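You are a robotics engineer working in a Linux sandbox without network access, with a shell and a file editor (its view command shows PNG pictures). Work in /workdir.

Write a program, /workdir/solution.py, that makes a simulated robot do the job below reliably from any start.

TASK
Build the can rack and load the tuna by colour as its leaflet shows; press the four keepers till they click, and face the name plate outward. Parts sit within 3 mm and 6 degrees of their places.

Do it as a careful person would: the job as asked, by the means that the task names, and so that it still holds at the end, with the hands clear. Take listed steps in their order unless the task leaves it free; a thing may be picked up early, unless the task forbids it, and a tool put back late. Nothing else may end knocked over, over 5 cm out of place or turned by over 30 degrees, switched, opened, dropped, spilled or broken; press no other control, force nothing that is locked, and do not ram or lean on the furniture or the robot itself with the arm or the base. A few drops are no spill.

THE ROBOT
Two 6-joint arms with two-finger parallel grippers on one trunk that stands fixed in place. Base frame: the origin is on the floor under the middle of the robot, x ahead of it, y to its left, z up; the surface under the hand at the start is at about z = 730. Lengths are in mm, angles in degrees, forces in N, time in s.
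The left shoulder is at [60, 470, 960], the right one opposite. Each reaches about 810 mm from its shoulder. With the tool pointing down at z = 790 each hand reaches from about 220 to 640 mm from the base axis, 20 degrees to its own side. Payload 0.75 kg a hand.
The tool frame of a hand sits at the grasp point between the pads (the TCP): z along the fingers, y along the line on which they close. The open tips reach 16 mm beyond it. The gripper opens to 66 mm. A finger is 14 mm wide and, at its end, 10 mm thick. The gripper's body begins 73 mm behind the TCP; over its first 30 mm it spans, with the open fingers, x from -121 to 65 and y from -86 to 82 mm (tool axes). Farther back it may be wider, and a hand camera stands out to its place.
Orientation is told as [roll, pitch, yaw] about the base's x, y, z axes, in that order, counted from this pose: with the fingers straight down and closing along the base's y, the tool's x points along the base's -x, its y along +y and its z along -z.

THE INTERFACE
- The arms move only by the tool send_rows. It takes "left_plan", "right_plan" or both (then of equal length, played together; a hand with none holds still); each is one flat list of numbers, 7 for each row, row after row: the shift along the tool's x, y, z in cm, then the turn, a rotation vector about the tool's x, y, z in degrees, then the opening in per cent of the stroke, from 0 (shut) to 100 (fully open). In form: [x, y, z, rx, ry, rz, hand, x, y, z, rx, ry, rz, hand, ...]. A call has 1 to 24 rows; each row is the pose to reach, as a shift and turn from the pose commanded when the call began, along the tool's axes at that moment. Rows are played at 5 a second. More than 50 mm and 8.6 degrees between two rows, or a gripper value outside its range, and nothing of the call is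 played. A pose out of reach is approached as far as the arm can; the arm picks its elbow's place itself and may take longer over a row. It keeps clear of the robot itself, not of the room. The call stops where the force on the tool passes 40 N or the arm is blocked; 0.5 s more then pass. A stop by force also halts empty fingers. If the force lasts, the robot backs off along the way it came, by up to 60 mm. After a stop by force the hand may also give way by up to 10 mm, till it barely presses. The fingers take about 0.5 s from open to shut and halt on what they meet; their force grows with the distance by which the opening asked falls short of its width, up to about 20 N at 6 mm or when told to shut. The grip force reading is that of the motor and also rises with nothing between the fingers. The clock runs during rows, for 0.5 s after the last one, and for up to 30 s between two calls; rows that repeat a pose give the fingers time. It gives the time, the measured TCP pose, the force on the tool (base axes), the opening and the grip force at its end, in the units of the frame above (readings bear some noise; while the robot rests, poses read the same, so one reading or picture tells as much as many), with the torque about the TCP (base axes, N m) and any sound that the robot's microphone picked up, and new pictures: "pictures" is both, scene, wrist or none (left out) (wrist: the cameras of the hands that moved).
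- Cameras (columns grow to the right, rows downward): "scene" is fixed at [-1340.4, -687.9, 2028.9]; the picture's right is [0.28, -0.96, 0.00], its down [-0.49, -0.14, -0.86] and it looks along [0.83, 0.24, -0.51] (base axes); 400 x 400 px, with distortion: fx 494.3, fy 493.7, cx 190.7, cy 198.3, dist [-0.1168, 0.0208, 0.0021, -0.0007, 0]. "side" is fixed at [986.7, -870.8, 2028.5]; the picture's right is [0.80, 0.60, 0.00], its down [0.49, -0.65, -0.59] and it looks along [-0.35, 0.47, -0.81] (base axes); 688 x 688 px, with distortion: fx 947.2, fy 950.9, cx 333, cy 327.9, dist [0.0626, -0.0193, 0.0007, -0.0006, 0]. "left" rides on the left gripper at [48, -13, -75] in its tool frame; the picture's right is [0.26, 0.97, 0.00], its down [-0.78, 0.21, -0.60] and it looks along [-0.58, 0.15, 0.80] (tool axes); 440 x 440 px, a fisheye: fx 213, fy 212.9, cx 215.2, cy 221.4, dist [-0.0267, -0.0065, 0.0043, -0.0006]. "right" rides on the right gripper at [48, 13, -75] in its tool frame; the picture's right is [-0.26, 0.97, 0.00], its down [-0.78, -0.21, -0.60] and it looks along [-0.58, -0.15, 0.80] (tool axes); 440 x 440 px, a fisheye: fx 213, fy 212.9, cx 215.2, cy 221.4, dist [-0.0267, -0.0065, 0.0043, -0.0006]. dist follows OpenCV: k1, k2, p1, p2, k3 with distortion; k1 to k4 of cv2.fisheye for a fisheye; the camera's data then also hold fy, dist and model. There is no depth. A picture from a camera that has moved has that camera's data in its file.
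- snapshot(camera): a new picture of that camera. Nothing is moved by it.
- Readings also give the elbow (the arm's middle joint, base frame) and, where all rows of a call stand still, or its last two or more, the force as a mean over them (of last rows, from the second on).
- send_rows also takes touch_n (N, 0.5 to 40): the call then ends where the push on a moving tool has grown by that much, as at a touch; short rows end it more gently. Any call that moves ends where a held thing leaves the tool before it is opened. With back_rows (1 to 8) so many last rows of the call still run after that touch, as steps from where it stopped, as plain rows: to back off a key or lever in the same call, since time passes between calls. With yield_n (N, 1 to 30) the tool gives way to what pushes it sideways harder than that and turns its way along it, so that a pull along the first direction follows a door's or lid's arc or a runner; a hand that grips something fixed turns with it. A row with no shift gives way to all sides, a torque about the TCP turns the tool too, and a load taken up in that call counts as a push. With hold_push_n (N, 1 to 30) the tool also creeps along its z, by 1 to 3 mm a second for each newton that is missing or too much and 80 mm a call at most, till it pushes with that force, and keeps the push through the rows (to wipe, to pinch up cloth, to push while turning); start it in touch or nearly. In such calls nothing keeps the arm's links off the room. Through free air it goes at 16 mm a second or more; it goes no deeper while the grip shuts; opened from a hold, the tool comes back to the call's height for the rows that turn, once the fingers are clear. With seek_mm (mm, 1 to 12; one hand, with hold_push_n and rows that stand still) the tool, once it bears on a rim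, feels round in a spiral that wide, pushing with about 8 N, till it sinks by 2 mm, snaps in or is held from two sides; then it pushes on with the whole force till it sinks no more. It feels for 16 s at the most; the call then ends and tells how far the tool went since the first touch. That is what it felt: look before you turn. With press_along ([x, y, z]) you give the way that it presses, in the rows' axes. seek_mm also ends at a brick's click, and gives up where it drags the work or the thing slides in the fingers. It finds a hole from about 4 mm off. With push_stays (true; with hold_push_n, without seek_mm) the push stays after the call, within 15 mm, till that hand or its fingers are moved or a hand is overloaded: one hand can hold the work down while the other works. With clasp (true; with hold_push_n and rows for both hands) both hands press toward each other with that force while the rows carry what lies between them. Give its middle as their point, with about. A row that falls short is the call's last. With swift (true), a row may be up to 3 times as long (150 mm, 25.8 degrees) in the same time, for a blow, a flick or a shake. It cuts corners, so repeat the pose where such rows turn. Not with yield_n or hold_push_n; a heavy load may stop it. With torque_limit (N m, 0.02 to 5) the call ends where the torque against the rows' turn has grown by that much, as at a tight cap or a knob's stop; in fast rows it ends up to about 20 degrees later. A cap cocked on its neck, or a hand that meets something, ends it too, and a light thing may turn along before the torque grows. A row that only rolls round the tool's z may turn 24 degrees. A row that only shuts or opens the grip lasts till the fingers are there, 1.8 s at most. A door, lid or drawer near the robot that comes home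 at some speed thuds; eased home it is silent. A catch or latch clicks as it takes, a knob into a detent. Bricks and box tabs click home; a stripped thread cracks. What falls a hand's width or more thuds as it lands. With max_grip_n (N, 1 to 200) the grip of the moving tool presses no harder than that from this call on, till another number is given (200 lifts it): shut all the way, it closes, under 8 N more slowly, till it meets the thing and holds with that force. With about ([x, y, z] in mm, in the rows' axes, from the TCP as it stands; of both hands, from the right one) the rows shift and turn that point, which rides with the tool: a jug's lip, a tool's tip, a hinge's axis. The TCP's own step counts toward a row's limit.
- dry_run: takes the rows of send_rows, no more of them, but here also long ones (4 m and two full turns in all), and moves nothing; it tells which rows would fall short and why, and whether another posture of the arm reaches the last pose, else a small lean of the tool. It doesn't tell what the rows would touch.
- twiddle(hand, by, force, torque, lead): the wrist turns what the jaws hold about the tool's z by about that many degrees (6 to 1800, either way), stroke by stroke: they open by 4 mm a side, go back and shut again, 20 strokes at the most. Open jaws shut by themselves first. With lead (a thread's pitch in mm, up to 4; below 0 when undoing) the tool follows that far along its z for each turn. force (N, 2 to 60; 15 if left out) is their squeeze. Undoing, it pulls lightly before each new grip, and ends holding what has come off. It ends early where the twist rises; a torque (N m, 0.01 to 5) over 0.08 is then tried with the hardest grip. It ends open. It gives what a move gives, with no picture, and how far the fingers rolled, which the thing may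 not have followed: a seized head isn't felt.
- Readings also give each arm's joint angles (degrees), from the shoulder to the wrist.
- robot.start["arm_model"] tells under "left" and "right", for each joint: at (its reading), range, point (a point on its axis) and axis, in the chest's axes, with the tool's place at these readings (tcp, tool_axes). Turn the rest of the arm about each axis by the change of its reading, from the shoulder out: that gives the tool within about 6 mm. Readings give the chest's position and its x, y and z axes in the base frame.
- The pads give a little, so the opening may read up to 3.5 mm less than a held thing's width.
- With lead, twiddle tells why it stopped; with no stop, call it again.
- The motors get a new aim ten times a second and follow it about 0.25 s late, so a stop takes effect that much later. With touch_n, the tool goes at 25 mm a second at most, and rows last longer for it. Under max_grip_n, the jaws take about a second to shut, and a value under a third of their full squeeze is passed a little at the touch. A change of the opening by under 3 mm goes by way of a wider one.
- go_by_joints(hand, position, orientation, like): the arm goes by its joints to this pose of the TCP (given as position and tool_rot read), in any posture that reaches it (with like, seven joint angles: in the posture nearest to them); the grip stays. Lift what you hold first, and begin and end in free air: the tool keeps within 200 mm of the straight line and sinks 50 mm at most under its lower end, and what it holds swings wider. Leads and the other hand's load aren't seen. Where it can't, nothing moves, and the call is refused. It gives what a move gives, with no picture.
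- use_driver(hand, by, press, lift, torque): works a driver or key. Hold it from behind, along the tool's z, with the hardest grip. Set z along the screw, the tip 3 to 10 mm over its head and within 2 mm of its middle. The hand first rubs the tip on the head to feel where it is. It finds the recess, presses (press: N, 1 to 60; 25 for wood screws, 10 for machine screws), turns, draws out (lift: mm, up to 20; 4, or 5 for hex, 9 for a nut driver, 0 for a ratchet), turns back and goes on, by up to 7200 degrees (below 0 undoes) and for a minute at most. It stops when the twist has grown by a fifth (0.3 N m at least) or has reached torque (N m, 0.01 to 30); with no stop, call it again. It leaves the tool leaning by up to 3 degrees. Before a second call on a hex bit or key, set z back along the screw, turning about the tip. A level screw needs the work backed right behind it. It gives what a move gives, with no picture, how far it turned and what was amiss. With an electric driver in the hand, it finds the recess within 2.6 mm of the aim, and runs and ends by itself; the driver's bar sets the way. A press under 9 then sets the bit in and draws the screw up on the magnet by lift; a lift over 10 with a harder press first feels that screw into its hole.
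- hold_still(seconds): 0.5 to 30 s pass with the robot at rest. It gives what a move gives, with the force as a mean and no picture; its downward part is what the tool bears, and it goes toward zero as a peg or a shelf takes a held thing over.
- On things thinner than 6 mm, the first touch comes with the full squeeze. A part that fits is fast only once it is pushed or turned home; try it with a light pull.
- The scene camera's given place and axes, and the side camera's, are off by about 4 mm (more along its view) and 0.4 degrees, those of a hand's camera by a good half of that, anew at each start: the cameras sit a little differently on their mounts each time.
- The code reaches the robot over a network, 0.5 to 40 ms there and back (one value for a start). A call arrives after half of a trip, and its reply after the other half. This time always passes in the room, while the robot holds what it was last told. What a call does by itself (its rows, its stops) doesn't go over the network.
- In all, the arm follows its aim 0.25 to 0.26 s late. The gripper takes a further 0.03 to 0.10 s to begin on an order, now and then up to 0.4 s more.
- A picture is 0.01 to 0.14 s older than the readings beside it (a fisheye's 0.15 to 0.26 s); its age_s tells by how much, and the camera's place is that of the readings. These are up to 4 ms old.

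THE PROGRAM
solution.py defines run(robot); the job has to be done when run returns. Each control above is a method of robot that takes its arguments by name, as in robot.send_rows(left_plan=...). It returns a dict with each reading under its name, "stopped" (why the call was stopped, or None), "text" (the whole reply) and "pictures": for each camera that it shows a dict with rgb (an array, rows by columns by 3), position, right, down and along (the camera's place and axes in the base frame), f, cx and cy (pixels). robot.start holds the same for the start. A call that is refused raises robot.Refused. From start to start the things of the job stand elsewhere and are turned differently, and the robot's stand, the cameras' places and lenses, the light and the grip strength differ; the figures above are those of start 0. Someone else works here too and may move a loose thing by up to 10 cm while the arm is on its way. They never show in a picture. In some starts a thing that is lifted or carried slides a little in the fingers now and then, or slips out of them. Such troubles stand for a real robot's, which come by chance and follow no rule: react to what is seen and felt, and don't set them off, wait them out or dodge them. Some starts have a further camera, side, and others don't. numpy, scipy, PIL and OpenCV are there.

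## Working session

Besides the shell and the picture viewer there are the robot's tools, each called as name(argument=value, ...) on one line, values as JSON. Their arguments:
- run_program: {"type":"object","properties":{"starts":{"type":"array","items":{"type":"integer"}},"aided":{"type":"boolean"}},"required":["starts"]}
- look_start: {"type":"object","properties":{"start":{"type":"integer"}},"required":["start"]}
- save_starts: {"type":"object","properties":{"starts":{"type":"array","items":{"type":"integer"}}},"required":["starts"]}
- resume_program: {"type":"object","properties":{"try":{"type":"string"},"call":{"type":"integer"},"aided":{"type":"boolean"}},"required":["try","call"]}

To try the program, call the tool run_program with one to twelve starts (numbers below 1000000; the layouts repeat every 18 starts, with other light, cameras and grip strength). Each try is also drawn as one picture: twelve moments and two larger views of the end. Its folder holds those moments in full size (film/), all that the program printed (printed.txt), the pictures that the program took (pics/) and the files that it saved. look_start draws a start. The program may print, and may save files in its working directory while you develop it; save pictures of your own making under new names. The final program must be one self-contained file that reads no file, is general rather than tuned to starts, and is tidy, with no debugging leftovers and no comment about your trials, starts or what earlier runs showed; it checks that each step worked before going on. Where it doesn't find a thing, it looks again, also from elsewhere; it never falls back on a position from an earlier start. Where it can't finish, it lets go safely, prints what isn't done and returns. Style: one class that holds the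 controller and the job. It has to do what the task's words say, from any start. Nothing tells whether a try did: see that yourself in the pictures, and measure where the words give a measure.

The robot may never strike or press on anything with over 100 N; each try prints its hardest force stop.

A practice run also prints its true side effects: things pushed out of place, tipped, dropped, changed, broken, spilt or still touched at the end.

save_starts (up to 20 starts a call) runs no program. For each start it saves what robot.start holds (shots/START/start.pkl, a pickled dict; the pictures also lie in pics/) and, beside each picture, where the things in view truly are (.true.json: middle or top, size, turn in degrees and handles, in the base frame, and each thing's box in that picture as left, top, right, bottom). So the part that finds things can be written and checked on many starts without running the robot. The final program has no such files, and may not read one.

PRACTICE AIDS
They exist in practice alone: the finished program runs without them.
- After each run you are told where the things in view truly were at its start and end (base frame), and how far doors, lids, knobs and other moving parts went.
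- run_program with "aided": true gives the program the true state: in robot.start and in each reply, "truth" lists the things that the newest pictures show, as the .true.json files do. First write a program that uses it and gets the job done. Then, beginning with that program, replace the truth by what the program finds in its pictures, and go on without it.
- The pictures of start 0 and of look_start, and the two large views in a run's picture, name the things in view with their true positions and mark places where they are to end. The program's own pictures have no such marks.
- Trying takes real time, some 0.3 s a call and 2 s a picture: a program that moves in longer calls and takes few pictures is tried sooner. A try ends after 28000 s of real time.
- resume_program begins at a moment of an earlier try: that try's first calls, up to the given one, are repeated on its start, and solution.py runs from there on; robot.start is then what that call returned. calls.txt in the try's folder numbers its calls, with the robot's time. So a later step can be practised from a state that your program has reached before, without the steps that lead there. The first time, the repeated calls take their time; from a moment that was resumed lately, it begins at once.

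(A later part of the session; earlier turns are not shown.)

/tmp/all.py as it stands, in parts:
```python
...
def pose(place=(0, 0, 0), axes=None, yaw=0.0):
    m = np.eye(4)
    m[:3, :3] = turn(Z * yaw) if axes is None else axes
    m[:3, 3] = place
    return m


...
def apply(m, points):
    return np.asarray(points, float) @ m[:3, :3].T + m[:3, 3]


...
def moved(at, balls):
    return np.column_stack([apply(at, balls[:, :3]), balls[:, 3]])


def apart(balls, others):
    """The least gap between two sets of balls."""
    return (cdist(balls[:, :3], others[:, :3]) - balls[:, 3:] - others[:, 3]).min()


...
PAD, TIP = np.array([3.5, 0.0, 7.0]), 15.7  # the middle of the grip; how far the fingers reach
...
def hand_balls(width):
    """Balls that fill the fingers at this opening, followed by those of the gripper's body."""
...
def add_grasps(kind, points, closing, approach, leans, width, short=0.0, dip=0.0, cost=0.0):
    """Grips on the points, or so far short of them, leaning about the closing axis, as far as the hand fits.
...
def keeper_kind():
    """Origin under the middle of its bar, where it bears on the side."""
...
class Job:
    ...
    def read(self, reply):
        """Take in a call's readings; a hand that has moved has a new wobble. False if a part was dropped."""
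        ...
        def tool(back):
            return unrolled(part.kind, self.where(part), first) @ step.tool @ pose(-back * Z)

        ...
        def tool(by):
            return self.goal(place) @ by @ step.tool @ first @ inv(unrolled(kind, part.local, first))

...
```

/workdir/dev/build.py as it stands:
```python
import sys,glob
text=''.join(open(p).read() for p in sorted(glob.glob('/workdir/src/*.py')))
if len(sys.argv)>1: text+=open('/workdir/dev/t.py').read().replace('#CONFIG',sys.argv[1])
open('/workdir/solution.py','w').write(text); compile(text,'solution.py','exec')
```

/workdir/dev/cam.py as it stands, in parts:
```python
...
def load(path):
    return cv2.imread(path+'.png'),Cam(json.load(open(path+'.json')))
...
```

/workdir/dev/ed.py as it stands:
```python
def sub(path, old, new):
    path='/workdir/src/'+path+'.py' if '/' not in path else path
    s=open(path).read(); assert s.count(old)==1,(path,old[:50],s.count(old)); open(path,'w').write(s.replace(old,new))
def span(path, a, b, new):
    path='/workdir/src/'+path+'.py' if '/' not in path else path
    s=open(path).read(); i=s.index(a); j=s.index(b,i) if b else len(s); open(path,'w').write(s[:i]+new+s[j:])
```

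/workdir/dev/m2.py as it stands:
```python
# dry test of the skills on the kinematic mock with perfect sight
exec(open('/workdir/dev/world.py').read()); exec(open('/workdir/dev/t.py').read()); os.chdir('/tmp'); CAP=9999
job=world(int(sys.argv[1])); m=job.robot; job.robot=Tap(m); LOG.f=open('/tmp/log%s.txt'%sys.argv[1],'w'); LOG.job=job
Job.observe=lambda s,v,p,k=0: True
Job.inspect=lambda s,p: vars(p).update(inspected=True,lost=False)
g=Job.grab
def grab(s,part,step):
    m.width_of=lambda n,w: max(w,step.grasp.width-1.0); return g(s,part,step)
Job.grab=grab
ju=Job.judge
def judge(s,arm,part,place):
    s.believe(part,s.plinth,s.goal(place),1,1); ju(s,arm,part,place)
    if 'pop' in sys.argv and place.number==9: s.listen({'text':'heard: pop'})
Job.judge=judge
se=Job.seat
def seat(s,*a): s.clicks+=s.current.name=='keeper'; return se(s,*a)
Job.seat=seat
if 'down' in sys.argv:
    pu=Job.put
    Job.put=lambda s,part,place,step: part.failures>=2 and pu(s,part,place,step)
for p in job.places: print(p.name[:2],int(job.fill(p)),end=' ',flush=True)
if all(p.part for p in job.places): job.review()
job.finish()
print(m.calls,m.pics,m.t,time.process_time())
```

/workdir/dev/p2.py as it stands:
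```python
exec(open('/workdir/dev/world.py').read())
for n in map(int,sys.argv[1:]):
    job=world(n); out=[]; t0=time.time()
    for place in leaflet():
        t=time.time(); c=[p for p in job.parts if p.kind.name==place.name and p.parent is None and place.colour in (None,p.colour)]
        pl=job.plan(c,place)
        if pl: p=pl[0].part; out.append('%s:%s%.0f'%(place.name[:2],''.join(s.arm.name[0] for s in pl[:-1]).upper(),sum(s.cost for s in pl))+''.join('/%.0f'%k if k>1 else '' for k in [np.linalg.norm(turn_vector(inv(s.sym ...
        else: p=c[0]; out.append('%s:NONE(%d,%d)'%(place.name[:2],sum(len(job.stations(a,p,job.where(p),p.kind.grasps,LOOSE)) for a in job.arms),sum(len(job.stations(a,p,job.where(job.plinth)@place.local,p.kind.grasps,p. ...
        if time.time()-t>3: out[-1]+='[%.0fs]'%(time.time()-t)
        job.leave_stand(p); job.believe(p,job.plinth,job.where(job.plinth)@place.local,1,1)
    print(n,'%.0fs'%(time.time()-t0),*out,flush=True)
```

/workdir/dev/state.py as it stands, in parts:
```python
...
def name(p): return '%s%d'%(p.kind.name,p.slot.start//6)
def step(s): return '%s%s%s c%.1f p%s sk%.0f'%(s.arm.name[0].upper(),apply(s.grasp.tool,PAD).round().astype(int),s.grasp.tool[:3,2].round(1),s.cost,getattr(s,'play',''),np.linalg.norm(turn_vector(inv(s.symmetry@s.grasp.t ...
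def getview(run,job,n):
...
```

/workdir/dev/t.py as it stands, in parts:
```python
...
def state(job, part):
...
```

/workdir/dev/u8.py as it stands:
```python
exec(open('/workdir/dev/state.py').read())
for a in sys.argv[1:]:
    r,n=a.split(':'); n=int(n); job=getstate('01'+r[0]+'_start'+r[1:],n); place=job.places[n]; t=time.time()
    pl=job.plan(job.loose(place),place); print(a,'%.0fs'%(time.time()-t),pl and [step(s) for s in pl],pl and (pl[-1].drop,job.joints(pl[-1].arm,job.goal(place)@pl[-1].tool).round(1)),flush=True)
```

```bash
cd /workdir; for r in 016_start148 016_start152; do echo == $r; grep -n "fill #[6789]\|plan \|grab\|hand_over\|lose" runs/$r/log.txt | awk '/fill #6/{f=1} /fill #10/{f=0} f' | cut -c1-260 | head -44; done
```

```text
== 016_start148
150:203 p76   534s fill #6keeper
151:203 p76   534s  plan [keeper14, keeper15, keeper17, keeper18] #6keeper -> [R[(27 0 7)](-0.7 0.0 -0.7) c2.8 play22.0, L[(0 0 3)](-0.9 0.0 -0.5) c4.4 play16, L[(0 0 3)](-0.9 0.0 -0.5) c1.8 play22.0]  [32s cpu]
155:205 p77   567s  plan [keeper14, keeper15, keeper18, keeper26] #6keeper -> [R[(27 0 7)](-0.7 0.0 -0.7) c2.3 play22.0, L[(0 0 3)](-0.9 0.0 -0.5) c4.4 play16, L[(0 0 3)](-0.9 0.0 -0.5) c1.8 play22.0]  [31s cpu]
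160:213 p80   608s   grab keeper26 R[(27 0 7)](-0.7 0.0 -0.7) c2.3 play22.0 -> True width 11.4
162:215 p81   610s  plan [keeper26] #6keeper -> [R[(25 0 7)](-0.7 0.0 -0.7) c0.0 play, L[(0 0 3)](-0.9 0.0 -0.5) c4.6 play16, L[(0 0 3)](-0.9 0.0 -0.5) c1.8 play22.0] 
163:215 p81   610s  hand_over keeper26 L[(0 0 3)](-0.9 0.0 -0.5) c4.6 play16
167:225 p84   637s   grab keeper26 L[(0 0 3)](-0.9 0.0 -0.5) c4.6 play16 -> True width 17.7
169:229 p85   645s  plan [keeper26] #6keeper -> [L[(-1 0 2)](-0.9 0.0 -0.5) c0.0 play, L[(-1 0 2)](-0.9 0.0 -0.5) c0.2 play22.0] 
181:244 p91   672s fill #7keeper
182:244 p91   672s  plan [keeper14, keeper15, keeper18] #7keeper -> [R[(0 0 3)](-0.5 0.0 -0.9) c4.9 play6.0, R[(0 0 3)](-0.5 0.0 -0.9) c1.0 play22.0]  [16s cpu]
186:246 p92   692s  plan [keeper15, keeper18, keeper27] #7keeper -> [R[(0 0 3)](-0.5 0.0 -0.9) c5.0 play6.0, R[(0 0 3)](-0.5 0.0 -0.9) c1.0 play22.0]  [16s cpu]
191:253 p95   724s   grab keeper27 R[(0 0 3)](-0.5 0.0 -0.9) c5.0 play6.0 -> True width 17.6
193:255 p96   726s  plan [keeper27] #7keeper -> [R[(0 -0 4)](-0.5 -0.0 -0.9) c0.0 play, R[(0 -0 4)](-0.5 -0.0 -0.9) c-0.9 play22.0] 
202:266 p100  747s fill #8keeper
203:266 p100  747s  plan [keeper15, keeper18] #8keeper -> [R[(0 10 -8)](0.0 -0.7 0.7) c4.6 play22.0, L[(0 0 3)](-0.5 0.0 -0.9) c3.7 play16, L[(0 0 3)](-0.5 0.0 -0.9) c1.0 play22.0]  [8s cpu]
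207:268 p101  759s  plan [keeper18, keeper28] #8keeper -> [R[(0 10 -8)](0.0 -0.7 0.7) c5.8 play6.0, L[(0 0 3)](-0.5 0.0 -0.9) c3.7 play16, L[(0 0 3)](-0.5 0.0 -0.9) c1.0 play22.0]  [8s cpu]
212:276 p104  782s   grab keeper28 R[(0 10 -8)](0.0 -0.7 0.7) c5.8 play6.0 -> True width 20.8
214:278 p105  784s  plan [keeper28] #8keeper -> [R[(0 10 -11)](0.0 -0.7 0.7) c0.0 play, L[(0 0 3)](-0.5 0.0 -0.9) c3.7 play16, L[(0 0 3)](-0.5 0.0 -0.9) c1.0 play22.0] 
215:278 p105  784s  hand_over keeper28 L[(0 0 3)](-0.5 0.0 -0.9) c3.7 play16
220:290 p109  809s   grab keeper28 L[(0 0 3)](-0.5 0.0 -0.9) c3.7 play16 -> False width 40.4
221:291 p109  814s  plan [keeper28] #8keeper -> [R[(-0 11 -11)](0.0 -0.7 0.7) c0.0 play, L[(0 0 3)](-0.5 0.0 -0.9) c3.5 play16, L[(0 0 3)](-0.5 0.0 -0.9) c1.3 play22.0] 
222:291 p109  814s  hand_over keeper28 L[(0 0 3)](-0.5 0.0 -0.9) c3.5 play16
227:301 p113  831s   grab keeper28 L[(0 0 3)](-0.5 0.0 -0.9) c3.5 play16 -> True width 19.6
229:305 p114  838s  plan [keeper28] #8keeper -> [L[(-1 -0 3)](-0.5 0.0 -0.9) c0.0 play, L[(-1 -0 3)](-0.5 0.0 -0.9) c-0.8 play22.0] 
238:315 p118  856s fill #9keeper
239:315 p118  856s  plan [keeper18] #9keeper -> [R[(0 0 3)](-0.3 0.0 -1.0) c6.8 play6.0, R[(0 0 3)](-0.3 0.0 -1.0) c0.9 play22.0] 
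243:317 p119  865s  plan [keeper29] #9keeper -> [R[(0 0 3)](0.0 0.0 -1.0) c7.5 play6.0, R[(0 0 3)](0.0 0.0 -1.0) c1.3 play22.0] 
248:324 p122  884s   grab keeper29 R[(0 0 3)](0.0 0.0 -1.0) c7.5 play6.0 -> True width 17.4
250:326 p123  886s  plan [keeper29] #9keeper -> [R[(-1 0 5)](-0.0 0.0 -1.0) c0.0 play, R[(-1 0 5)](-0.0 0.0 -1.0) c-0.8 play22.0] 
262:342 p129  915s  plan [plate6] #10plate -> [R[(0 0 26)](0.0 0.3 -1.0) c2.0 play22.0, R[(0 0 26)](0.0 0.3 -1.0) c3.3 play6.0] 
267:349 p132  927s   grab plate6 R[(0 0 26)](0.0 0.3 -1.0) c2.0 play22.0 -> True width 1.8
269:351 p133  928s  plan [plate6] #10plate -> [R[(-0 1 26)](0.0 0.3 -1.0) c0.0 play, R[(-0 1 26)](0.0 0.3 -1.0) c1.1 play6.0] 
278:361 p137  944s  plan [can10, can11] #11can -> [R[(0 0 11)](0.0 0.0 -1.0) c1.9 play15.0, R[(0 0 11)](0.0 0.0 -1.0) c2.1 play22.0] 
282:366 p139  954s   grab can11 R[(0 0 11)](0.0 0.0 -1.0) c1.9 play15.0 -> True width 32.4
284:368 p140  956s  plan [can11] #11can -> [R[(-0 -0 12)](-0.0 0.0 -1.0) c0.0 play, R[(-0 -0 12)](-0.0 0.0 -1.0) c0.1 play22.0] 
294:381 p145  981s  plan [can10] #12can -> [R[(0 0 23)](0.0 0.0 -1.0) c2.0 play22.0, L[(0 0 23)](0.0 0.0 -1.0) c3.3 play16, L[(0 0 23)](0.0 0.0 -1.0) c4.3 play6.0] 
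299:389 p148  997s   grab can10 R[(0 0 23)](0.0 0.0 -1.0) c2.0 play22.0 -> True width 32.5
301:391 p149  999s  plan [can10] #12can -> [R[(1 0 22)](0.0 0.0 -1.0) c0.0 play, L[(0 0 23)](0.0 0.0 -1.0) c3.1 play16, L[(0 0 23)](0.0 0.0 -1.0) c4.3 play6.0] 
302:391 p149  999s  hand_over can10 L[(0 0 23)](0.0 0.0 -1.0) c3.1 play16
307:401 p153 1018s   grab can10 L[(0 0 23)](0.0 0.0 -1.0) c3.1 play16 -> True width 32.1
309:405 p154 1026s  plan [can10] #12can -> [L[(0 -0 22)](-0.0 0.0 -1.0) c0.0 play, L[(0 -0 22)](-0.0 0.0 -1.0) c3.0 play6.0] 
318:416 p158 1051s  plan [can9, can16] #13can -> [R[(0 0 23)](0.0 0.0 -1.0) c1.2 play22.0, R[(0 0 23)](0.0 0.0 -1.0) c3.3 play6.0] 
323:423 p161 1061s   grab can16 R[(0 0 23)](0.0 0.0 -1.0) c1.2 play22.0 -> True width 32.3
325:425 p162 1063s  plan [can16] #13can -> [R[(0 0 22)](0.0 -0.0 -1.0) c0.0 play, R[(0 0 22)](0.0 -0.0 -1.0) c1.5 play6.0] 
== 016_start152
129:171 p64   552s fill #6keeper
130:171 p64   552s  plan [keeper13, keeper14, keeper15, keeper16] #6keeper -> [R[(7 0 7)](-0.7 0.0 -0.7) c3.9 play22.0, R[(7 0 7)](-0.7 0.0 -0.7) c5.2 play22.0]  [53s cpu]
134:173 p65   586s  plan [keeper13, keeper15, keeper16, keeper24] #6keeper -> [R[(7 0 6)](-0.8 0.0 -0.6) c4.7 play22.0, R[(7 0 6)](-0.8 0.0 -0.6) c3.4 play22.0]  [55s cpu]
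138:179 p67   625s   grab keeper26 R[(7 0 6)](-0.8 0.0 -0.6) c4.7 play22.0 -> True width 17.6
140:181 p68   627s  plan [keeper26] #6keeper -> [R[(6 -0 7)](-0.8 -0.0 -0.6) c0.0 play, R[(6 -0 7)](-0.8 -0.0 -0.6) c0.2 play22.0] 
155:202 p76   673s fill #7keeper
156:202 p76   673s  plan [keeper13, keeper15, keeper16, keeper24] #7keeper -> [R[(0 0 3)](-0.3 0.0 -1.0) c2.3 play22.0, R[(0 0 3)](-0.3 0.0 -1.0) c0.8 play22.0]  [43s cpu]
160:204 p77   708s  plan [keeper15, keeper16, keeper24, keeper27] #7keeper -> [R[(0 0 3)](-0.3 0.0 -1.0) c3.3 play6.0, R[(0 0 3)](-0.3 0.0 -1.0) c0.8 play22.0]  [47s cpu]
165:213 p80   748s   grab keeper27 R[(0 0 3)](-0.3 0.0 -1.0) c3.3 play6.0 -> True width 17.4
167:215 p81   750s  plan [keeper27] #7keeper -> [R[(0 -0 2)](-0.3 -0.0 -1.0) c0.0 play, R[(0 -0 2)](-0.3 -0.0 -1.0) c-1.0 play22.0] 
176:225 p85   766s fill #8keeper
177:225 p85   766s  plan [keeper15, keeper16, keeper24] #8keeper -> [R[(0 8 -7)](0.0 -1.0 0.0) c5.2 play22.0, L[(0 0 3)](-0.5 0.0 -0.9) c4.4 play16, L[(0 0 3)](-0.5 0.0 -0.9) c1.1 play22.0]  [37s cpu]
181:227 p86   800s  plan [keeper16, keeper24, keeper28] #8keeper -> [R[(0 10 -8)](0.0 -0.7 0.7) c4.5 play22.0, L[(0 0 3)](-0.5 0.0 -0.9) c3.7 play16, L[(0 0 3)](-0.5 0.0 -0.9) c1.1 play22.0]  [32s cpu]
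186:235 p89   840s   grab keeper28 R[(0 10 -8)](0.0 -0.7 0.7) c4.5 play22.0 -> True width 20.8
188:237 p90   842s  plan [keeper28] #8keeper -> [R[(0 10 -11)](0.0 -0.7 0.7) c0.0 play, L[(0 0 3)](-0.5 0.0 -0.9) c3.7 play16, L[(0 0 3)](-0.5 0.0 -0.9) c1.1 play22.0] 
189:237 p90   842s  hand_over keeper28 L[(0 0 3)](-0.5 0.0 -0.9) c3.7 play16
194:249 p94   867s   grab keeper28 L[(0 0 3)](-0.5 0.0 -0.9) c3.7 play16 -> False width 39.6
195:250 p94   872s  plan [keeper28] #8keeper -> [R[(-0 11 -12)](0.0 -0.7 0.7) c0.0 play, L[(0 0 3)](-0.5 0.0 -0.9) c3.5 play16, L[(0 0 3)](-0.5 0.0 -0.9) c1.2 play22.0] 
196:250 p94   872s  hand_over keeper28 L[(0 0 3)](-0.5 0.0 -0.9) c3.5 play16
201:262 p98   893s   grab keeper28 L[(0 0 3)](-0.5 0.0 -0.9) c3.5 play16 -> False width 37.7
202:264 p98   900s  plan [keeper28] #8keeper -> [R[(-0 11 -12)](0.0 -0.7 0.7) c0.0 play, L[(0 0 3)](-0.7 0.0 -0.7) c3.6 play16, L[(0 0 3)](-0.7 0.0 -0.7) c1.2 play22.0] 
203:264 p98   900s  hand_over keeper28 L[(0 0 3)](-0.7 0.0 -0.7) c3.6 play16
207:271 p101  915s   grab keeper28 L[(0 0 3)](-0.7 0.0 -0.7) c3.6 play16 -> True width 20.8
209:275 p102  922s  plan [keeper28] #8keeper -> [L[(1 0 3)](-0.7 0.0 -0.7) c0.0 play, L[(1 0 3)](-0.7 0.0 -0.7) c-0.7 play22.0] 
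218:285 p106  942s fill #9keeper
219:285 p106  942s  plan [keeper16, keeper24] #9keeper -> [R[(0 0 3)](0.0 0.0 -1.0) c9.4 play6.0, R[(0 0 3)](0.0 0.0 -1.0) c0.8 play22.0]  [21s cpu]
223:287 p107  968s  plan [keeper24, keeper29] #9keeper -> [R[(25 0 8)](0.0 0.0 -1.0) c8.3 play10.0, L[(28 0 1)](-0.7 0.0 0.7) c3.2 play16, R[(0 0 3)](0.0 0.0 -1.0) c3.5 play16, R[(0 0 3)](0.0 0.0 -1.0) c0.7 play22.0]  [26s cpu]
228:295 p110 1009s   grab keeper29 R[(25 0 8)](0.0 0.0 -1.0) c8.3 play10.0 -> True width 11.5
230:297 p111 1011s  plan [keeper29] #9keeper -> [R[(26 0 6)](0.1 0.0 -1.0) c0.0 play, L[(28 0 1)](-0.7 0.0 0.7) c3.4 play16, R[(0 0 3)](0.0 0.0 -1.0) c3.5 play16, R[(0 0 3)](0.0 0.0 -1.0) c0.8 play22.0] 
231:297 p111 1011s  hand_over keeper29 L[(28 0 1)](-0.7 0.0 0.7) c3.4 play16
236:308 p115 1039s   grab keeper29 L[(28 0 1)](-0.7 0.0 0.7) c3.4 play16 -> True width 11.8
238:312 p116 1047s  plan [keeper29] #9keeper -> [L[(28 -0 2)](-0.7 -0.0 0.7) c0.0 play, R[(0 0 3)](0.0 0.0 -1.0) c3.3 play16, R[(0 0 3)](0.0 0.0 -1.0) c0.8 play22.0] 
239:312 p116 1047s  hand_over keeper29 R[(0 0 3)](0.0 0.0 -1.0) c3.3 play16
244:321 p120 1060s   grab keeper29 R[(0 0 3)](0.0 0.0 -1.0) c3.3 play16 -> True width 17.7
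246:325 p121 1068s  plan [keeper29] #9keeper -> [R[(1 0 1)](-0.0 0.0 -1.0) c0.0 play, R[(1 0 1)](-0.0 0.0 -1.0) c-1.1 play22.0] 
257:335 p125 1086s  plan [plate6] #10plate -> [R[(0 0 26)](0.0 0.0 -1.0) c1.5 play22.0, R[(0 0 26)](0.0 0.0 -1.0) c2.7 play6.0] 
262:342 p128 1097s   grab plate6 R[(0 0 26)](0.0 0.0 -1.0) c1.5 play22.0 -> True width 1.6
264:344 p129 1099s  plan [plate6] #10plate -> [R[(0 -1 26)](-0.0 0.0 -1.0) c0.0 play, R[(0 -1 26)](-0.0 0.0 -1.0) c0.8 play6.0] 
```

```bash
cd /workdir; sed -n 208,237p runs/016_start148/log.txt | cut -c1-200; cat dev/vo.py; S=1 K=3 python dev/vo.py 016_start148 105:keeper28 107:keeper28 108:keeper28 109:keeper28 113:keeper28 114:keeper28 2>&1 | tail -8
```

```text
268 p101  759s  pick R[(0 10 -8)](0.0 -0.7 0.7) c5.8 play6.0
270 p102  777s   check R keeper28 -> True share 0.70
273 p103  780s   check R keeper28 -> True share 0.78
275 p104  781s   check R keeper28 -> True share 0.72
276 p104  782s   grab keeper28 R[(0 10 -8)](0.0 -0.7 0.7) c5.8 play6.0 -> True width 20.8
278 p105  784s   check R keeper28 -> True share 0.90 held (-0.0 -0.0 -2.2 -0.4 0.3 0.0)
278 p105  784s  plan [keeper28] #8keeper -> [R[(0 10 -11)](0.0 -0.7 0.7) c0.0 play, L[(0 0 3)](-0.5 0.0 -0.9) c3.7 play16, L[(0 0 3)](-0.5 0.0 -0.9) c1.0 play22.0] 
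278 p105  784s  hand_over keeper28 L[(0 0 3)](-0.5 0.0 -0.9) c3.7 play16
281 p106  792s   check R keeper28 -> True share 0.87 held (-0.0 0.0 -2.8 -0.9 0.4 0.1)
283 p107  797s   check L keeper28 -> True share 0.79 held (-0.2 -0.1 -2.4 -0.7 0.8 0.3)
285 p108  798s   check L keeper28 -> True share 0.83 held (-0.2 0.3 -2.7 -0.6 0.9 0.3)
287 p109  800s   check L keeper28 -> True share 0.81 held (-0.2 0.6 -2.6 -0.6 0.9 0.2)
290 p109  809s   grab keeper28 L[(0 0 3)](-0.5 0.0 -0.9) c3.7 play16 -> False width 40.4
291 p109  814s  plan [keeper28] #8keeper -> [R[(-0 11 -11)](0.0 -0.7 0.7) c0.0 play, L[(0 0 3)](-0.5 0.0 -0.9) c3.5 play16, L[(0 0 3)](-0.5 0.0 -0.9) c1.3 play22.0] 
291 p109  814s  hand_over keeper28 L[(0 0 3)](-0.5 0.0 -0.9) c3.5 play16
293 p110  815s   check R keeper28 -> True share 0.84 held (-0.2 -0.6 -3.2 -0.5 0.8 0.4)
296 p111  822s   check L keeper28 -> True share 0.86 held (-0.2 -0.6 -2.9 -0.3 0.8 0.5)
298 p112  824s   check L keeper28 -> True share 0.82 held (-0.2 -0.5 -2.8 -0.1 0.8 0.5)
300 p113  825s   check L keeper28 -> True share 0.88 held (-0.2 -0.3 -2.3 0.6 0.7 0.6)
301 p113  831s   grab keeper28 L[(0 0 3)](-0.5 0.0 -0.9) c3.5 play16 -> True width 19.6
305 p114  838s   check L keeper28 -> True share 0.92 held (-0.1 -0.2 0.5 0.8 -0.8 -0.1)
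305 p114  838s  plan [keeper28] #8keeper -> [L[(-1 -0 3)](-0.5 0.0 -0.9) c0.0 play, L[(-1 -0 3)](-0.5 0.0 -0.9) c-0.8 play22.0] 
305 p114  838s  put keeper28 #8keeper L[(-1 -0 3)](-0.5 0.0 -0.9) c-0.8 play22.0
307 p115  844s   check L keeper28 -> True share 0.83 held (-0.1 -0.2 0.5 0.6 -1.1 -0.1) vs place (-0.4 -0.3 31.9)(-0.4 -0.2 -0.6)
309 p116  846s   check L keeper28 -> True share 0.85 held (-0.0 -0.2 0.6 0.5 -1.2 -0.1) vs place (0.4 0.2 16.1)(0.1 -0.2 -0.2)
310 p116  851s   !! send_rows None ['heard: snap']
310 p116  851s   seat L [2] -> True left (-0.1 -0.6 -1.1)F(1 -1 6) push 3
311 p117  851s   check L keeper28 -> True share 0.79 held (-0.1 -0.3 0.3 0.3 -0.9 -0.1) vs place (0.1 -0.6 -0.6)(0.1 0.0 -0.1)
315 p118  856s  check L keeper28 -> True share 0.86 vs place (0.3 -0.7 -0.6)(-0.5 -0.4 -0.2)
315 p118  856s  judge L keeper28 -> None OK
# python dev/vo.py RUN pic[:tag] ... : draws the recorded fits (expected magenta, fitted red) into v/a.png
exec(open('/workdir/dev/tools.py').read())
def getobs(name):
    run=glob.glob('/workdir/runs/'+name+'*')[0]; OBS,V=pickle.load(open(run+'/obs.pkl','rb'))
    files=sorted(f for f in glob.glob(run+'/p/*.png') if not os.path.basename(f).startswith('000'))
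    def view(n):
        d=V[n]; rgb=cv2.imread(files[n-1])[...,::-1].astype(np.float32)*d.balance
        return Record(rgb=rgb.astype(np.float32),focal=d.focal,centre=d.centre,dist=d.dist,free=np.unpackbits(d.free)[:440*440].reshape(440,440)>0,kept={},camera=d.camera,parts=d.parts)
    return OBS,view
if __name__=='__main__' and sys.argv[0].endswith('vo.py'):
    OBS,view=getobs(sys.argv[1]); ims=[]; sc=float(os.environ.get('S',1.5))
    for a in sys.argv[2:]:
        n,_,t=a.partition(':'); v=view(int(n)); v.rgb=v.rgb.clip(0,255); os_=[o for o in OBS if o.pic==int(n) and o.tag.startswith(t)]
        for o in os_: print(n,o.tag,'share %.2f seen %.0f merit %.2f'%(o.fit.share,o.fit.seen,o.fit.merit),gap(o.fit.at,o.at).round(1),'sig',np.sqrt(np.diag(o.cov)).round(1))
        im=draw(v,[(os_[0].shape,os_[-1].fit.at),(os_[0].shape,os_[0].at)][:int(os.environ.get('K',2))] if os_ and t else [],sc,others=os_[0].others if os_ else (),mask=False)
        cv2.putText(im,a,(5,18),0,.6,(255,255,255),2); ims.append(im)
    w=int(os.environ.get('W',2)); w=min(w,len(ims)); ims+=[ims[0]*0]*(-len(ims)%w)
    cv2.imwrite('/workdir/v/a.png',np.vstack([np.hstack(ims[k:k+w]) for k in range(0,len(ims),w)]))
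105 keeper28 share 0.90 seen 252 merit 0.89 [ 0.3  0.2  2.1  0.4 -0.4 -0. ] sig [0.6 1.6 1.6 2.  1.1 1.1]
107 keeper28 share 0.79 seen 222 merit 0.78 [ 0.  -1.7  0.4  0.5  0.   0.3] sig [1.2 1.2 1.1 0.8 0.5 0.9]
108 keeper28 share 0.83 seen 238 merit 0.82 [0.4 1.1 0.6 0.3 0.2 0.1] sig [0.6 0.7 0.9 0.6 0.5 0.9]
109 keeper28 share 0.81 seen 286 merit 0.81 [ 0.5 -0.   0.3 -0.1  0.1 -0. ] sig [0.6 0.7 0.8 0.5 0.5 0.9]
113 keeper28 share 0.88 seen 363 merit 0.88 [-0.2 -0.3  0.6  0.2 -0.8  0.1] sig [0.6 0.5 0.8 0.5 0.8 0.3]
114 keeper28 share 0.92 seen 311 merit 0.92 [ 0.1 -0.1  0.5  0.9 -0.6 -0. ] sig [0.6 1.5 1.5 2.  1.1 1.1]
```

```bash
cd /workdir; S=1.3 K=1 W=3 python dev/vo.py 016_start148 105:keeper28 107:keeper28 108:keeper28 109:keeper28 113:keeper28 114:keeper28 2>&1 | tail -0; python - <<'E'
import pickle
s,rec=pickle.load(open('/workdir/runs/016_start148/rec.pkl','rb'))
for i in range(283,304):
    n,k,r=rec[i]; print(i+1,n,list(k)[:1],r.get('left_width'),r.get('right_width'),r.get('left_wrist_force'),r.get('right_wrist_force'),r.get('left_position'),r.get('right_position'))
E
```

```text
284 send_rows ['left_plan'] 34.3 20.8 [-7.6, 4.5, 0.7] [-4.6, -2.5, 0.9] [482.4, 34.0, 961.2] [483.9, -27.9, 968.3]
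285 snapshot ['camera'] None None None None None None
286 send_rows ['left_plan'] 34.3 20.8 [-8.0, 5.1, 1.6] [-3.9, -2.3, -0.3] [473.6, 9.4, 952.7] [483.9, -27.8, 968.3]
287 snapshot ['camera'] None None None None None None
288 send_rows ['left_plan'] 24.1 20.8 [-3.2, 3.1, 0.5] [-3.9, -2.3, 1.1] [475.3, 9.3, 953.5] [481.7, -26.1, 968.2]
289 send_rows ['left_plan'] 40.4 20.8 [-2.1, 0.6, -0.6] [-3.5, -2.3, 0.0] [475.2, 9.6, 953.6] [481.9, -26.3, 968.1]
290 send_rows ['left_plan'] 40.4 20.8 [8.5, -4.7, -1.7] [-3.4, -2.2, 0.9] [490.7, 50.4, 967.4] [482.0, -26.3, 968.0]
291 send_rows ['left_plan'] 40.4 20.8 [5.5, -1.9, 0.6] [-2.4, -1.5, 0.6] [395.5, 398.2, 1009.6] [482.2, -26.2, 967.6]
292 send_rows ['right_plan'] 40.4 20.8 [5.4, -2.3, 1.3] [0.3, 0.5, -3.0] [395.3, 398.4, 1009.5] [485.4, -29.0, 970.2]
293 snapshot ['camera'] None None None None None None
294 send_rows ['left_plan'] 34.2 20.8 [-5.9, 3.3, 0.6] [2.9, 1.6, -2.4] [487.2, 62.6, 976.8] [485.8, -29.4, 972.3]
295 send_rows ['left_plan'] 34.2 20.8 [-8.2, 4.3, 0.6] [2.7, 1.1, -3.3] [489.9, 46.6, 976.1] [485.9, -29.4, 972.7]
296 snapshot ['camera'] None None None None None None
297 send_rows ['left_plan'] 34.2 20.8 [-6.8, 3.6, 0.6] [2.4, 2.1, -2.5] [485.1, 30.5, 973.4] [486.0, -29.6, 972.9]
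298 snapshot ['camera'] None None None None None None
299 send_rows ['left_plan'] 34.2 20.8 [-8.7, 5.1, 1.3] [3.3, 2.4, -3.1] [473.2, 6.1, 964.8] [486.1, -29.6, 973.4]
300 snapshot ['camera'] None None None None None None
301 send_rows ['left_plan'] 19.6 20.9 [-6.4, 3.9, 1.4] [1.9, 1.3, -2.4] [473.7, 5.5, 964.5] [484.6, -28.9, 973.2]
302 send_rows ['right_plan'] 17.5 33.9 [-6.0, 4.0, 0.5] [-1.6, -0.5, -3.2] [474.8, 6.4, 963.9] [487.2, -31.1, 974.7]
303 send_rows ['right_plan'] 17.5 33.9 [-5.2, 3.5, 0.3] [9.4, 4.7, -1.8] [474.8, 6.2, 964.0] [505.6, -86.7, 990.7]
304 send_rows ['right_plan'] 17.5 33.9 [-3.9, 2.7, 0.6] [5.7, 1.5, 1.2] [474.8, 5.7, 964.2] [393.7, -398.6, 1010.5]
```

View /workdir/v/a.png

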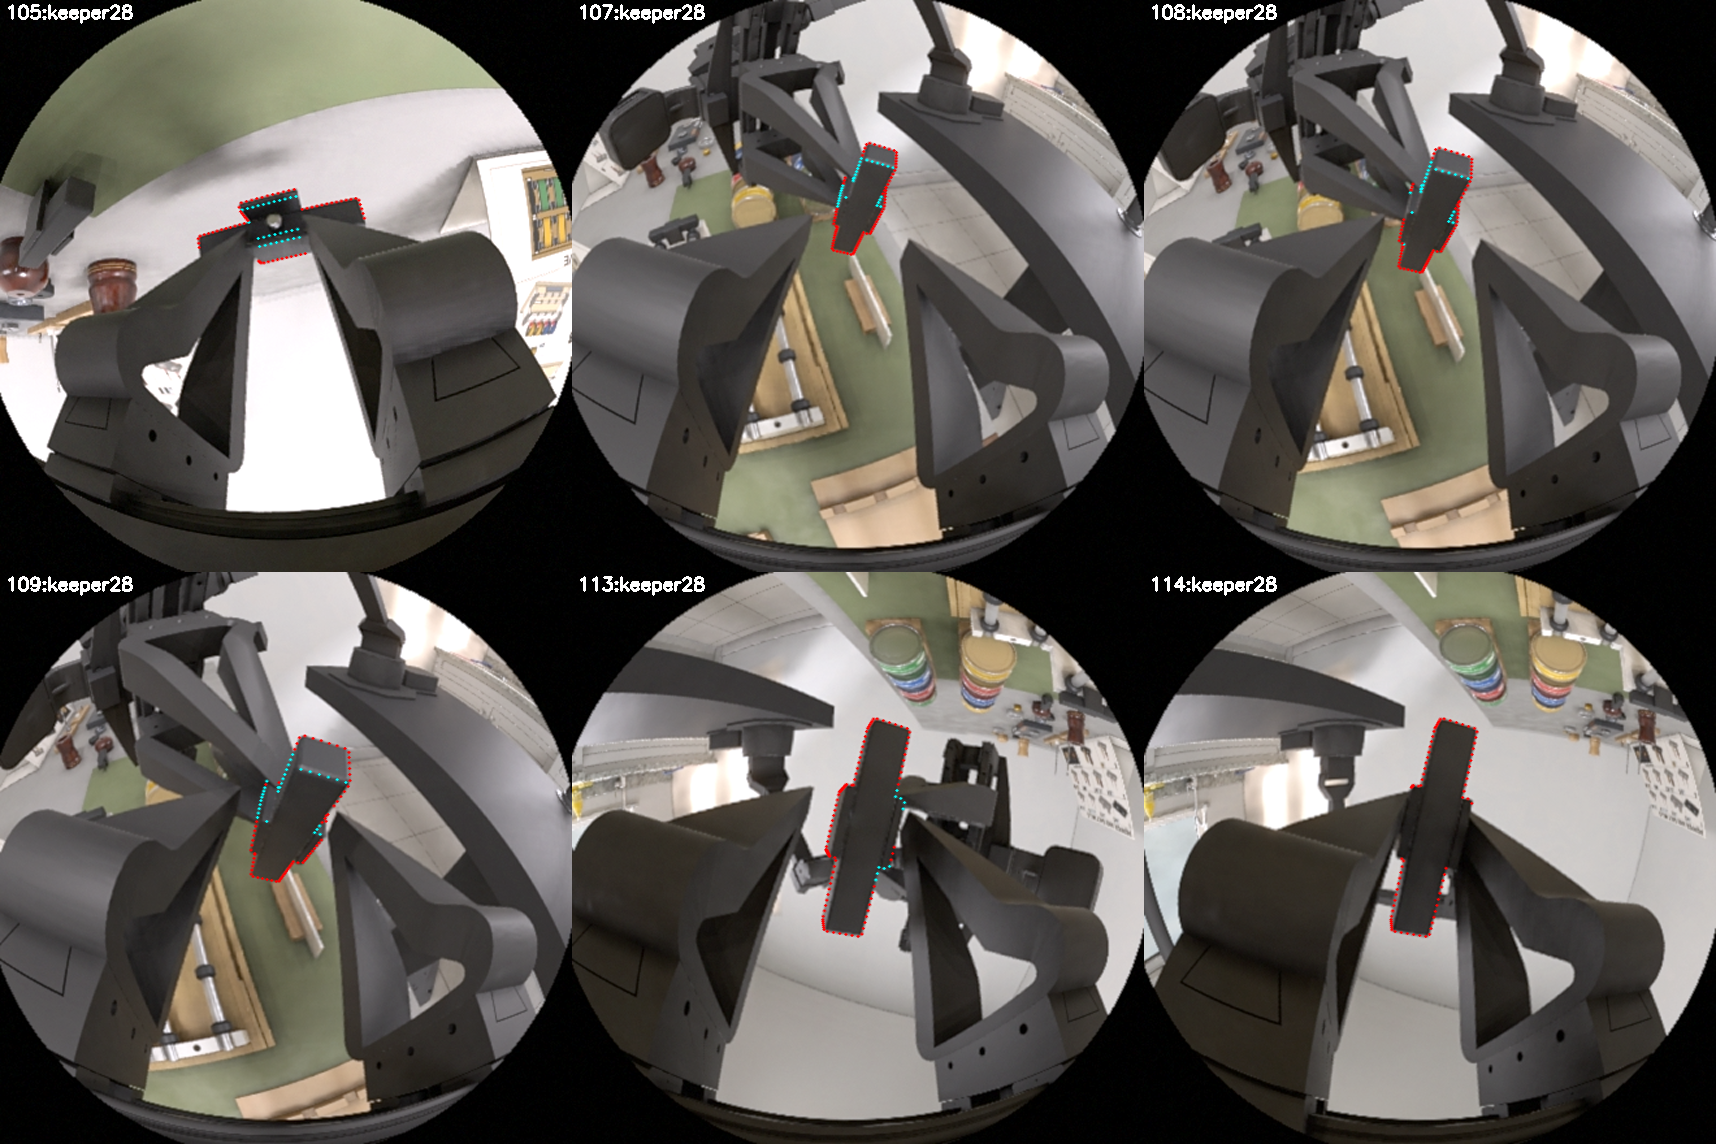

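```bash
cd /workdir; export OMP_NUM_THREADS=1; cat > dev/u10.py <<'E'
exec(open('/workdir/dev/state.py').read())
K=keeper_kind()
def gs(*a,**k):
    K.grasps=[]; add_grasps(K,*a,**k); return K.grasps
G={'cheek-7':gs([(0,7.7,-7)],X,Z,(-45,-30,0,30,45,60,90),22),'cheek-6s3':gs([(0,7.7,-6)],X,Z,(-45,0,45,60,90),22,3.0),'cheek-8s3':gs([(0,7.7,-8)],X,Z,(-45,0,45,60,75,90),22,3.0),'cheek-8s4':gs([(0,7.7,-8)],X,Z,(-45,0,45,60,75,90),22,4.0)}
T={'c3':gs([3*Z],Y,-Z,range(0,61,15),18.4),'c6s2':gs([6*Z],Y,-Z,range(0,61,15),18.4,2.0),'c5s3':gs([5*Z],Y,-Z,range(0,61,15),18.4,3.0),'44':gs([(4,0,4)],Y,-Z,(45,53,61),18.4,4.0),'end':gs([(25,0,5.5)],Y,-Z,range(0,91,30),12,2.5),'end28':gs([(28,0,5.5)],Y,-Z,range(0,91,30),12,2.5)}
for gn,g in G.items():
  for given in g[::2]:
    if given.tool[1,2]>0: continue
    held=moved(given.tool,np.vstack([hand_balls(round(given.width+play)) for play in (0,12)])); row=[]
    for tn,t in T.items():
        best={}
        for taken in t:
            taking=np.vstack([moved(pose(-back*Z),hand_balls(round(taken.width+play))) for back,play in ((0,0),(0,16),(20,16))])
            for q in K.symmetries@taken.tool:
                if np.linalg.norm((given.tool-q)[:3]@(0,0,-200,1))>220:
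                    l=round(np.degrees(np.arccos(-q[2,2]))); best[l]=max(best.get(l,-9),apart(held,moved(q,taking)))
        row.append(tn+':'+','.join('%.0f'%best[k] for k in sorted(best)))
    print(gn,apply(given.tool,PAD).round(),given.tool[:3,2].round(1),' '.join(row))
E
python dev/u10.py
```

```text
cheek-7 [ 0.  8. -7.] [ 0. -1.  0.] c3:5,5,4,1,-3 c6s2:7,7,6,4,1 c5s3:7,7,7,4,-0 44:2,0,-2 end:-1,-1,-2,-2 end28:-2,-1,-1,-1
cheek-6s3 [ 0.  8. -9.] [0. 0. 1.] c3:4,4,2,2,1 c6s2:6,5,5,5,3 c5s3:6,6,5,5,3 44:2,1,1 end:1,2,2,1 end28:3,3,4,3
cheek-8s3 [  0.   8. -11.] [0. 0. 1.] c3:5,4,3,3,2 c6s2:7,6,7,7,5 c5s3:7,7,7,7,4 44:4,3,2 end:2,4,3,3 end28:4,5,5,4
cheek-8s3 [  0.  10. -10.] [ 0.  -0.7  0.7] c3:5,4,3,3,3 c6s2:6,6,6,7,5 c5s3:6,6,6,7,5 44:4,3,3 end:1,2,2,1 end28:3,3,4,3
cheek-8s3 [  0.  10. -10.] [ 0.  -0.9  0.5] c3:5,5,3,3,2 c6s2:7,6,6,7,5 c5s3:7,7,7,7,4 44:4,3,2 end:1,2,1,2 end28:3,4,3,3
cheek-8s3 [ 0. 11. -9.] [ 0.  -1.   0.3] c3:5,5,3,3,0 c6s2:7,6,6,6,3 c5s3:7,7,7,6,2 44:3,2,1 end:-1,0,-1,-0 end28:0,1,1,1
cheek-8s3 [ 0. 11. -8.] [ 0. -1.  0.] c3:5,4,3,-1,-5 c6s2:7,6,5,3,-1 c5s3:7,6,5,2,-2 44:-0,-2,-3 end:-3,-2,-3,-2 end28:-2,-0,-0,-2
cheek-8s4 [  0.   8. -12.] [0. 0. 1.] c3:5,4,4,4,3 c6s2:7,7,7,8,6 c5s3:7,7,8,7,5 44:5,4,3 end:3,4,3,4 end28:5,6,6,5
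cheek-8s4 [  0.  11. -11.] [ 0.  -0.7  0.7] c3:5,4,3,3,3 c6s2:6,6,6,7,6 c5s3:6,6,6,7,5 44:4,3,3 end:1,3,2,2 end28:4,4,4,4
cheek-8s4 [  0.  11. -10.] [ 0.  -0.9  0.5] c3:5,4,3,3,2 c6s2:7,6,7,7,5 c5s3:7,7,7,7,5 44:4,3,3 end:1,3,1,2 end28:3,4,3,3
cheek-8s4 [ 0. 12. -9.] [ 0.  -1.   0.3] c3:5,5,3,3,0 c6s2:7,6,6,6,3 c5s3:7,7,7,6,3 44:3,2,1 end:0,1,-1,0 end28:1,2,1,1
cheek-8s4 [ 0. 12. -8.] [ 0. -1.  0.] c3:5,4,3,-0,-4 c6s2:7,6,6,3,-1 c5s3:7,6,5,3,-1 44:-0,-2,-3 end:-3,-2,-3,-2 end28:-2,-0,-0,-2
```

```bash
cd /workdir; export OMP_NUM_THREADS=1; python - <<'E'
import sys; sys.path.insert(0,'dev')
from ed import sub
sub('f_parts',"    add_grasps(kind, [(4, 0, 4)], Y, -Z, (45, 53, 61), 18.4, 4.0, cost=1.5)\n","    add_grasps(kind, [5 * Z], Y, -Z, (0, 20, 40), 18.4, 3.0, cost=0.5)\n    add_grasps(kind, [(4, 0, 4)], Y, -Z, (45, 53, 61), 18.4, 4.0, cost=1.5)\n")
sub('f_parts',"add_grasps(kind, [(0, 7.7, -6)], X, Z, range(-135, 136, 15), 22, 3.0, cost=1.5)","add_grasps(kind, [(0, 7.7, -7.5)], X, Z, range(-135, 136, 15), 22, 3.0, cost=1.5)")
sub('j4_plan',"cost = costs[k] + 2 + 12 / (space + 1) if space > 4 else np.inf","cost = costs[k] + 2 + 12 / (space + 1) + 3 * max(0, 6 - space) if space > 4 else np.inf")
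sub('j4_plan',"play=16, tool=grips[n], at=ats[k])","play=16, tool=grips[n], at=ats[k], space=space)")
E
sed -i "s/getattr(s,'play',''),np/str(getattr(s,'play',''))+(' sp%.1f'%s.space if hasattr(s,'space') else ''),np/" dev/state.py
(python dev/u8.py 5130:9 6148:8 6148:6 > /tmp/a.txt 2>&1 &  python dev/u8.py 6152:8 6152:9 6148:9 6148:12 > /tmp/b.txt 2>&1; wait; cat /tmp/a.txt /tmp/b.txt)
```

```text
5130:9 52s None None
6148:8 8s ['R[ 0 10 -9][ 0.  -0.9  0.5] c5.2 p6.0 sk0', 'L[2 0 7][-0.6  0.  -0.8] c4.9 p16 sp6.7 sk0', 'L[2 0 7][-0.6  0.  -0.8] c1.6 p22.0 sk0'] (np.float64(0.0), array([-48.4,  65.1,  50.5,  42.5,  45.4, -74.8]))
6148:6 19s ['R[27  0  7][-0.7  0.  -0.7] c2.8 p22.0 sk0', 'L[0 0 3][-0.9  0.  -0.5] c4.5 p16 sp8.0 sk0', 'L[0 0 3][-0.9  0.  -0.5] c1.8 p22.0 sk0'] (np.float64(0.0), array([-45.8,  71.2,  41. ,  68.4,  42.7, -90.6]))
6152:8 20s ['R[ 0 11 -8][ 0.  -1.   0.3] c3.9 p22.0 sk0', 'L[2 0 7][-0.6  0.  -0.8] c5.2 p16 sp6.0 sk0', 'L[2 0 7][-0.6  0.  -0.8] c1.6 p22.0 sk0'] (np.float64(0.0), array([-55.5,  68.6,  43.4,  42.3,  54.4, -71.5]))
6152:9 14s ['R[0 0 8][ 0.  0. -1.] c7.3 p15.0 sk12', 'R[0 0 8][ 0.  0. -1.] c1.2 p22.0 sk0'] (np.float64(0.0), array([27. , 52.6, 64.6,  6.8, 63.2, 32.1]))
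6148:9 3s ['R[1 0 8][-0.3  0.  -0.9] c5.5 p22.0 sk10', 'R[1 0 8][-0.3  0.  -0.9] c1.3 p22.0 sk0'] (np.float64(0.0), array([ 34.2,  56.5,  59.7, -12.5,  50.4,  43.4]))
6148:12 1s ['R[ 0  0 23][ 0.  0. -1.] c2.0 p22.0 sk0', 'L[ 0  0 23][ 0.  0. -1.] c3.3 p16 sp28.3 sk0', 'L[ 0  0 23][ 0.  0. -1.] c4.3 p6.0 sk0'] (np.float64(0.0), array([-50.1,  73.2,  31.9,  61.8,  49.1,  96.4]))
```

```bash
cd /workdir; export OMP_NUM_THREADS=1; python - <<'E'
import sys; sys.path.insert(0,'dev')
from ed import sub
sub('j4_plan',"for taken in kind.grasps if len(chain) < 4 else ():","for taken in kind.grasps:")
E
python dev/u8.py 5130:9; grep -n "PASS" src/*.py | head -3; grep -n "plan \[" runs/015_start130/log.txt | sed -n '/#6/,/#9/p' | cut -c1-250
```

```text
5130:9 27s ['R[  0   8 -10][0. 0. 1.] c4.7 p22.0 sk0', 'L[0 0 8][ 0.  0. -1.] c4.6 p16 sp6.4 sk0', 'R[28  0  1][-0.7  0.   0.7] c3.7 p16 sp12.2 sk0', 'L[28  0  6][-1.  0.  0.] c3.5 p16 sp38.1 sk0', 'R[0 0 3][-0.3  0.  -1. ] c3.9 p16 sp13.1 sk0', 'R[0 0 3][-0.3  0.  -1. ] c0.8 p22.0 sk0'] (np.float64(0.0), array([33.2, 59.5, 53.8, -8. , 56.7, 38.9]))
src/j1_belief.py:8:PASS = 3.5  # the least that it costs to pass a part from hand to hand
src/j4_plan.py:107:            hope = min(ending.cost, *(end.cost + PASS * (1 + (end.arm is arm)) for end in ends))
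src/j4_plan.py:108:            heapq.heappush(queue, (sum(step.cost for step in chain) + PASS * pending + hope, next(order), chain, arm, grasp, pending))
204:277 p108  586s  plan [keeper14, keeper16, keeper18, keeper19] #6keeper -> [R[(27 0 7)](-0.7 0.0 -0.7) c3.2 play22.0, L[(0 0 3)](-0.9 0.0 -0.5) c4.4 play16, L[(0 0 3)](-0.9 0.0 -0.5) c1.6 play22.0]  [30s cpu]
208:279 p109  619s  plan [keeper14, keeper16, keeper19, keeper20] #6keeper -> [R[(27 0 7)](-0.7 0.0 -0.7) c2.4 play22.0, L[(0 0 3)](-0.9 0.0 -0.5) c4.4 play16, L[(0 0 3)](-0.9 0.0 -0.5) c1.6 play22.0]  [21s cpu]
217:288 p113  657s  plan [keeper14, keeper16, keeper19, keeper20] #6keeper -> [R[(25 0 8)](0.0 0.0 -1.0) c3.1 play10.0, L[(0 0 3)](-0.9 0.0 -0.5) c5.2 play16, L[(0 0 3)](-0.9 0.0 -0.5) c1.6 play22.0]  [20s cpu]
221:290 p114  684s  plan [keeper14, keeper16, keeper19, keeper20] #6keeper -> [R[(25 0 8)](0.0 0.0 -1.0) c2.6 play10.0, L[(0 0 3)](-0.9 0.0 -0.5) c5.2 play16, L[(0 0 3)](-0.9 0.0 -0.5) c1.6 play22.0]  [23s cpu]
228:299 p118  723s  plan [keeper31] #6keeper -> [R[(26 0 7)](0.0 0.0 -1.0) c0.0 play, L[(0 0 3)](-0.9 0.0 -0.5) c5.0 play16, L[(0 0 3)](-0.9 0.0 -0.5) c1.6 play22.0] 
235:311 p122  747s  plan [keeper31] #6keeper -> [L[(-1 -0 1)](-0.8 0.0 -0.5) c0.0 play, L[(-1 -0 1)](-0.8 0.0 -0.5) c-0.2 play22.0] 
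252:331 p131  778s  plan [keeper14, keeper16, keeper19, keeper20] #7keeper -> [R[(0 0 3)](-0.7 0.0 -0.7) c5.4 play22.0, R[(0 0 3)](-0.7 0.0 -0.7) c1.2 play22.0]  [16s cpu]
258:338 p134  803s  plan [keeper30] #7keeper -> [R[(-0 0 2)](-0.7 -0.0 -0.7) c0.0 play, R[(-0 0 2)](-0.7 -0.0 -0.7) c-0.5 play22.0] 
268:350 p138  827s  plan [keeper14, keeper16, keeper19, keeper20] #8keeper -> [R[(26 0 8)](-0.3 0.0 -1.0) c6.4 play22.0, L[(0 0 3)](-0.7 0.0 -0.7) c5.0 play16, L[(0 0 3)](-0.7 0.0 -0.7) c1.3 play22.0]  [16s cpu]
273:352 p139  848s  plan [keeper19, keeper20, keeper32] #8keeper -> [R[(25 0 8)](0.0 0.0 -1.0) c5.8 play22.0, L[(0 0 3)](-0.9 0.0 -0.5) c5.2 play16, L[(0 0 3)](-0.9 0.0 -0.5) c1.8 play22.0]  [15s cpu]
280:362 p143  879s  plan [keeper32] #8keeper -> [R[(25 0 7)](0.1 -0.0 -1.0) c0.0 play, L[(0 0 3)](-0.9 0.0 -0.5) c5.3 play16, L[(0 0 3)](-0.9 0.0 -0.5) c1.8 play22.0] 
287:378 p147  915s  plan [keeper32] #8keeper -> [L[(-0 -0 3)](-0.9 0.0 -0.5) c0.0 play, L[(-0 -0 3)](-0.9 0.0 -0.5) c-0.3 play22.0] 
300:392 p153  938s  plan [keeper19, keeper20] #9keeper -> [R[(26 -3 6)](-0.3 1.0 0.0) c13.2 play6.0, L[(28 -1 6)](-0.9 0.5 0.0) c3.5 play16, R[(0 0 3)](-0.5 0.0 -0.9) c3.6 play16, R[(0 0 3)](-0.5 0.0 -0.9) c1.0 play22.0]  [11s cpu]
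```

```bash
cd /workdir; export OMP_NUM_THREADS=1; python - <<'E'
import sys; sys.path.insert(0,'dev')
from ed import sub
sub('j4_plan',", at=ats[k], space=space)",", at=ats[k])")
E
python dev/build.py "CAP=750"; (timeout 560 python dev/m2.py 3 > /tmp/a.txt 2>&1; cp /tmp/log.txt /tmp/log3.txt) & (timeout 560 python dev/p2.py 0 4 > /tmp/b.txt 2>&1); wait; tail -5 /tmp/a.txt; cut -c1-220 /tmp/b.txt | tail -44
```

```text
si 1 si 1 ro 1 ro 1 ro 1 ro 1 ke 1 ke 1 ke 1 ke 1 pl 1 ca 1 ca 1 ca 1 ca 1 ca 1 ca 1 ca 1 ca 1 The rack is built and loaded.
294 185 659.1999999999996 254.403340473
0 125s si:LR17[4s] si:L39/10 ro:LR10[30s] ro:LR10[19s] ro:LR10[14s] ro:L10[10s] ke:RL28[21s] ke:R5[7s] ke:R11[6s] ke:R5[3s] pl:R7 ca:R6 ca:R8 ca:R7 ca:R7 ca:R5 ca:R7 ca:R6 ca:R6
4 156s si:LR17[9s] si:L27/8 ro:LR10[33s] ro:L9[26s] ro:L10[19s] ro:L9[11s] ke:RL11[19s] ke:R7[10s] ke:RL11[7s] ke:R5[4s] pl:R7 ca:R6 ca:RL11 ca:R7 ca:R7 ca:R5 ca:R8 ca:R7 ca:R6
```

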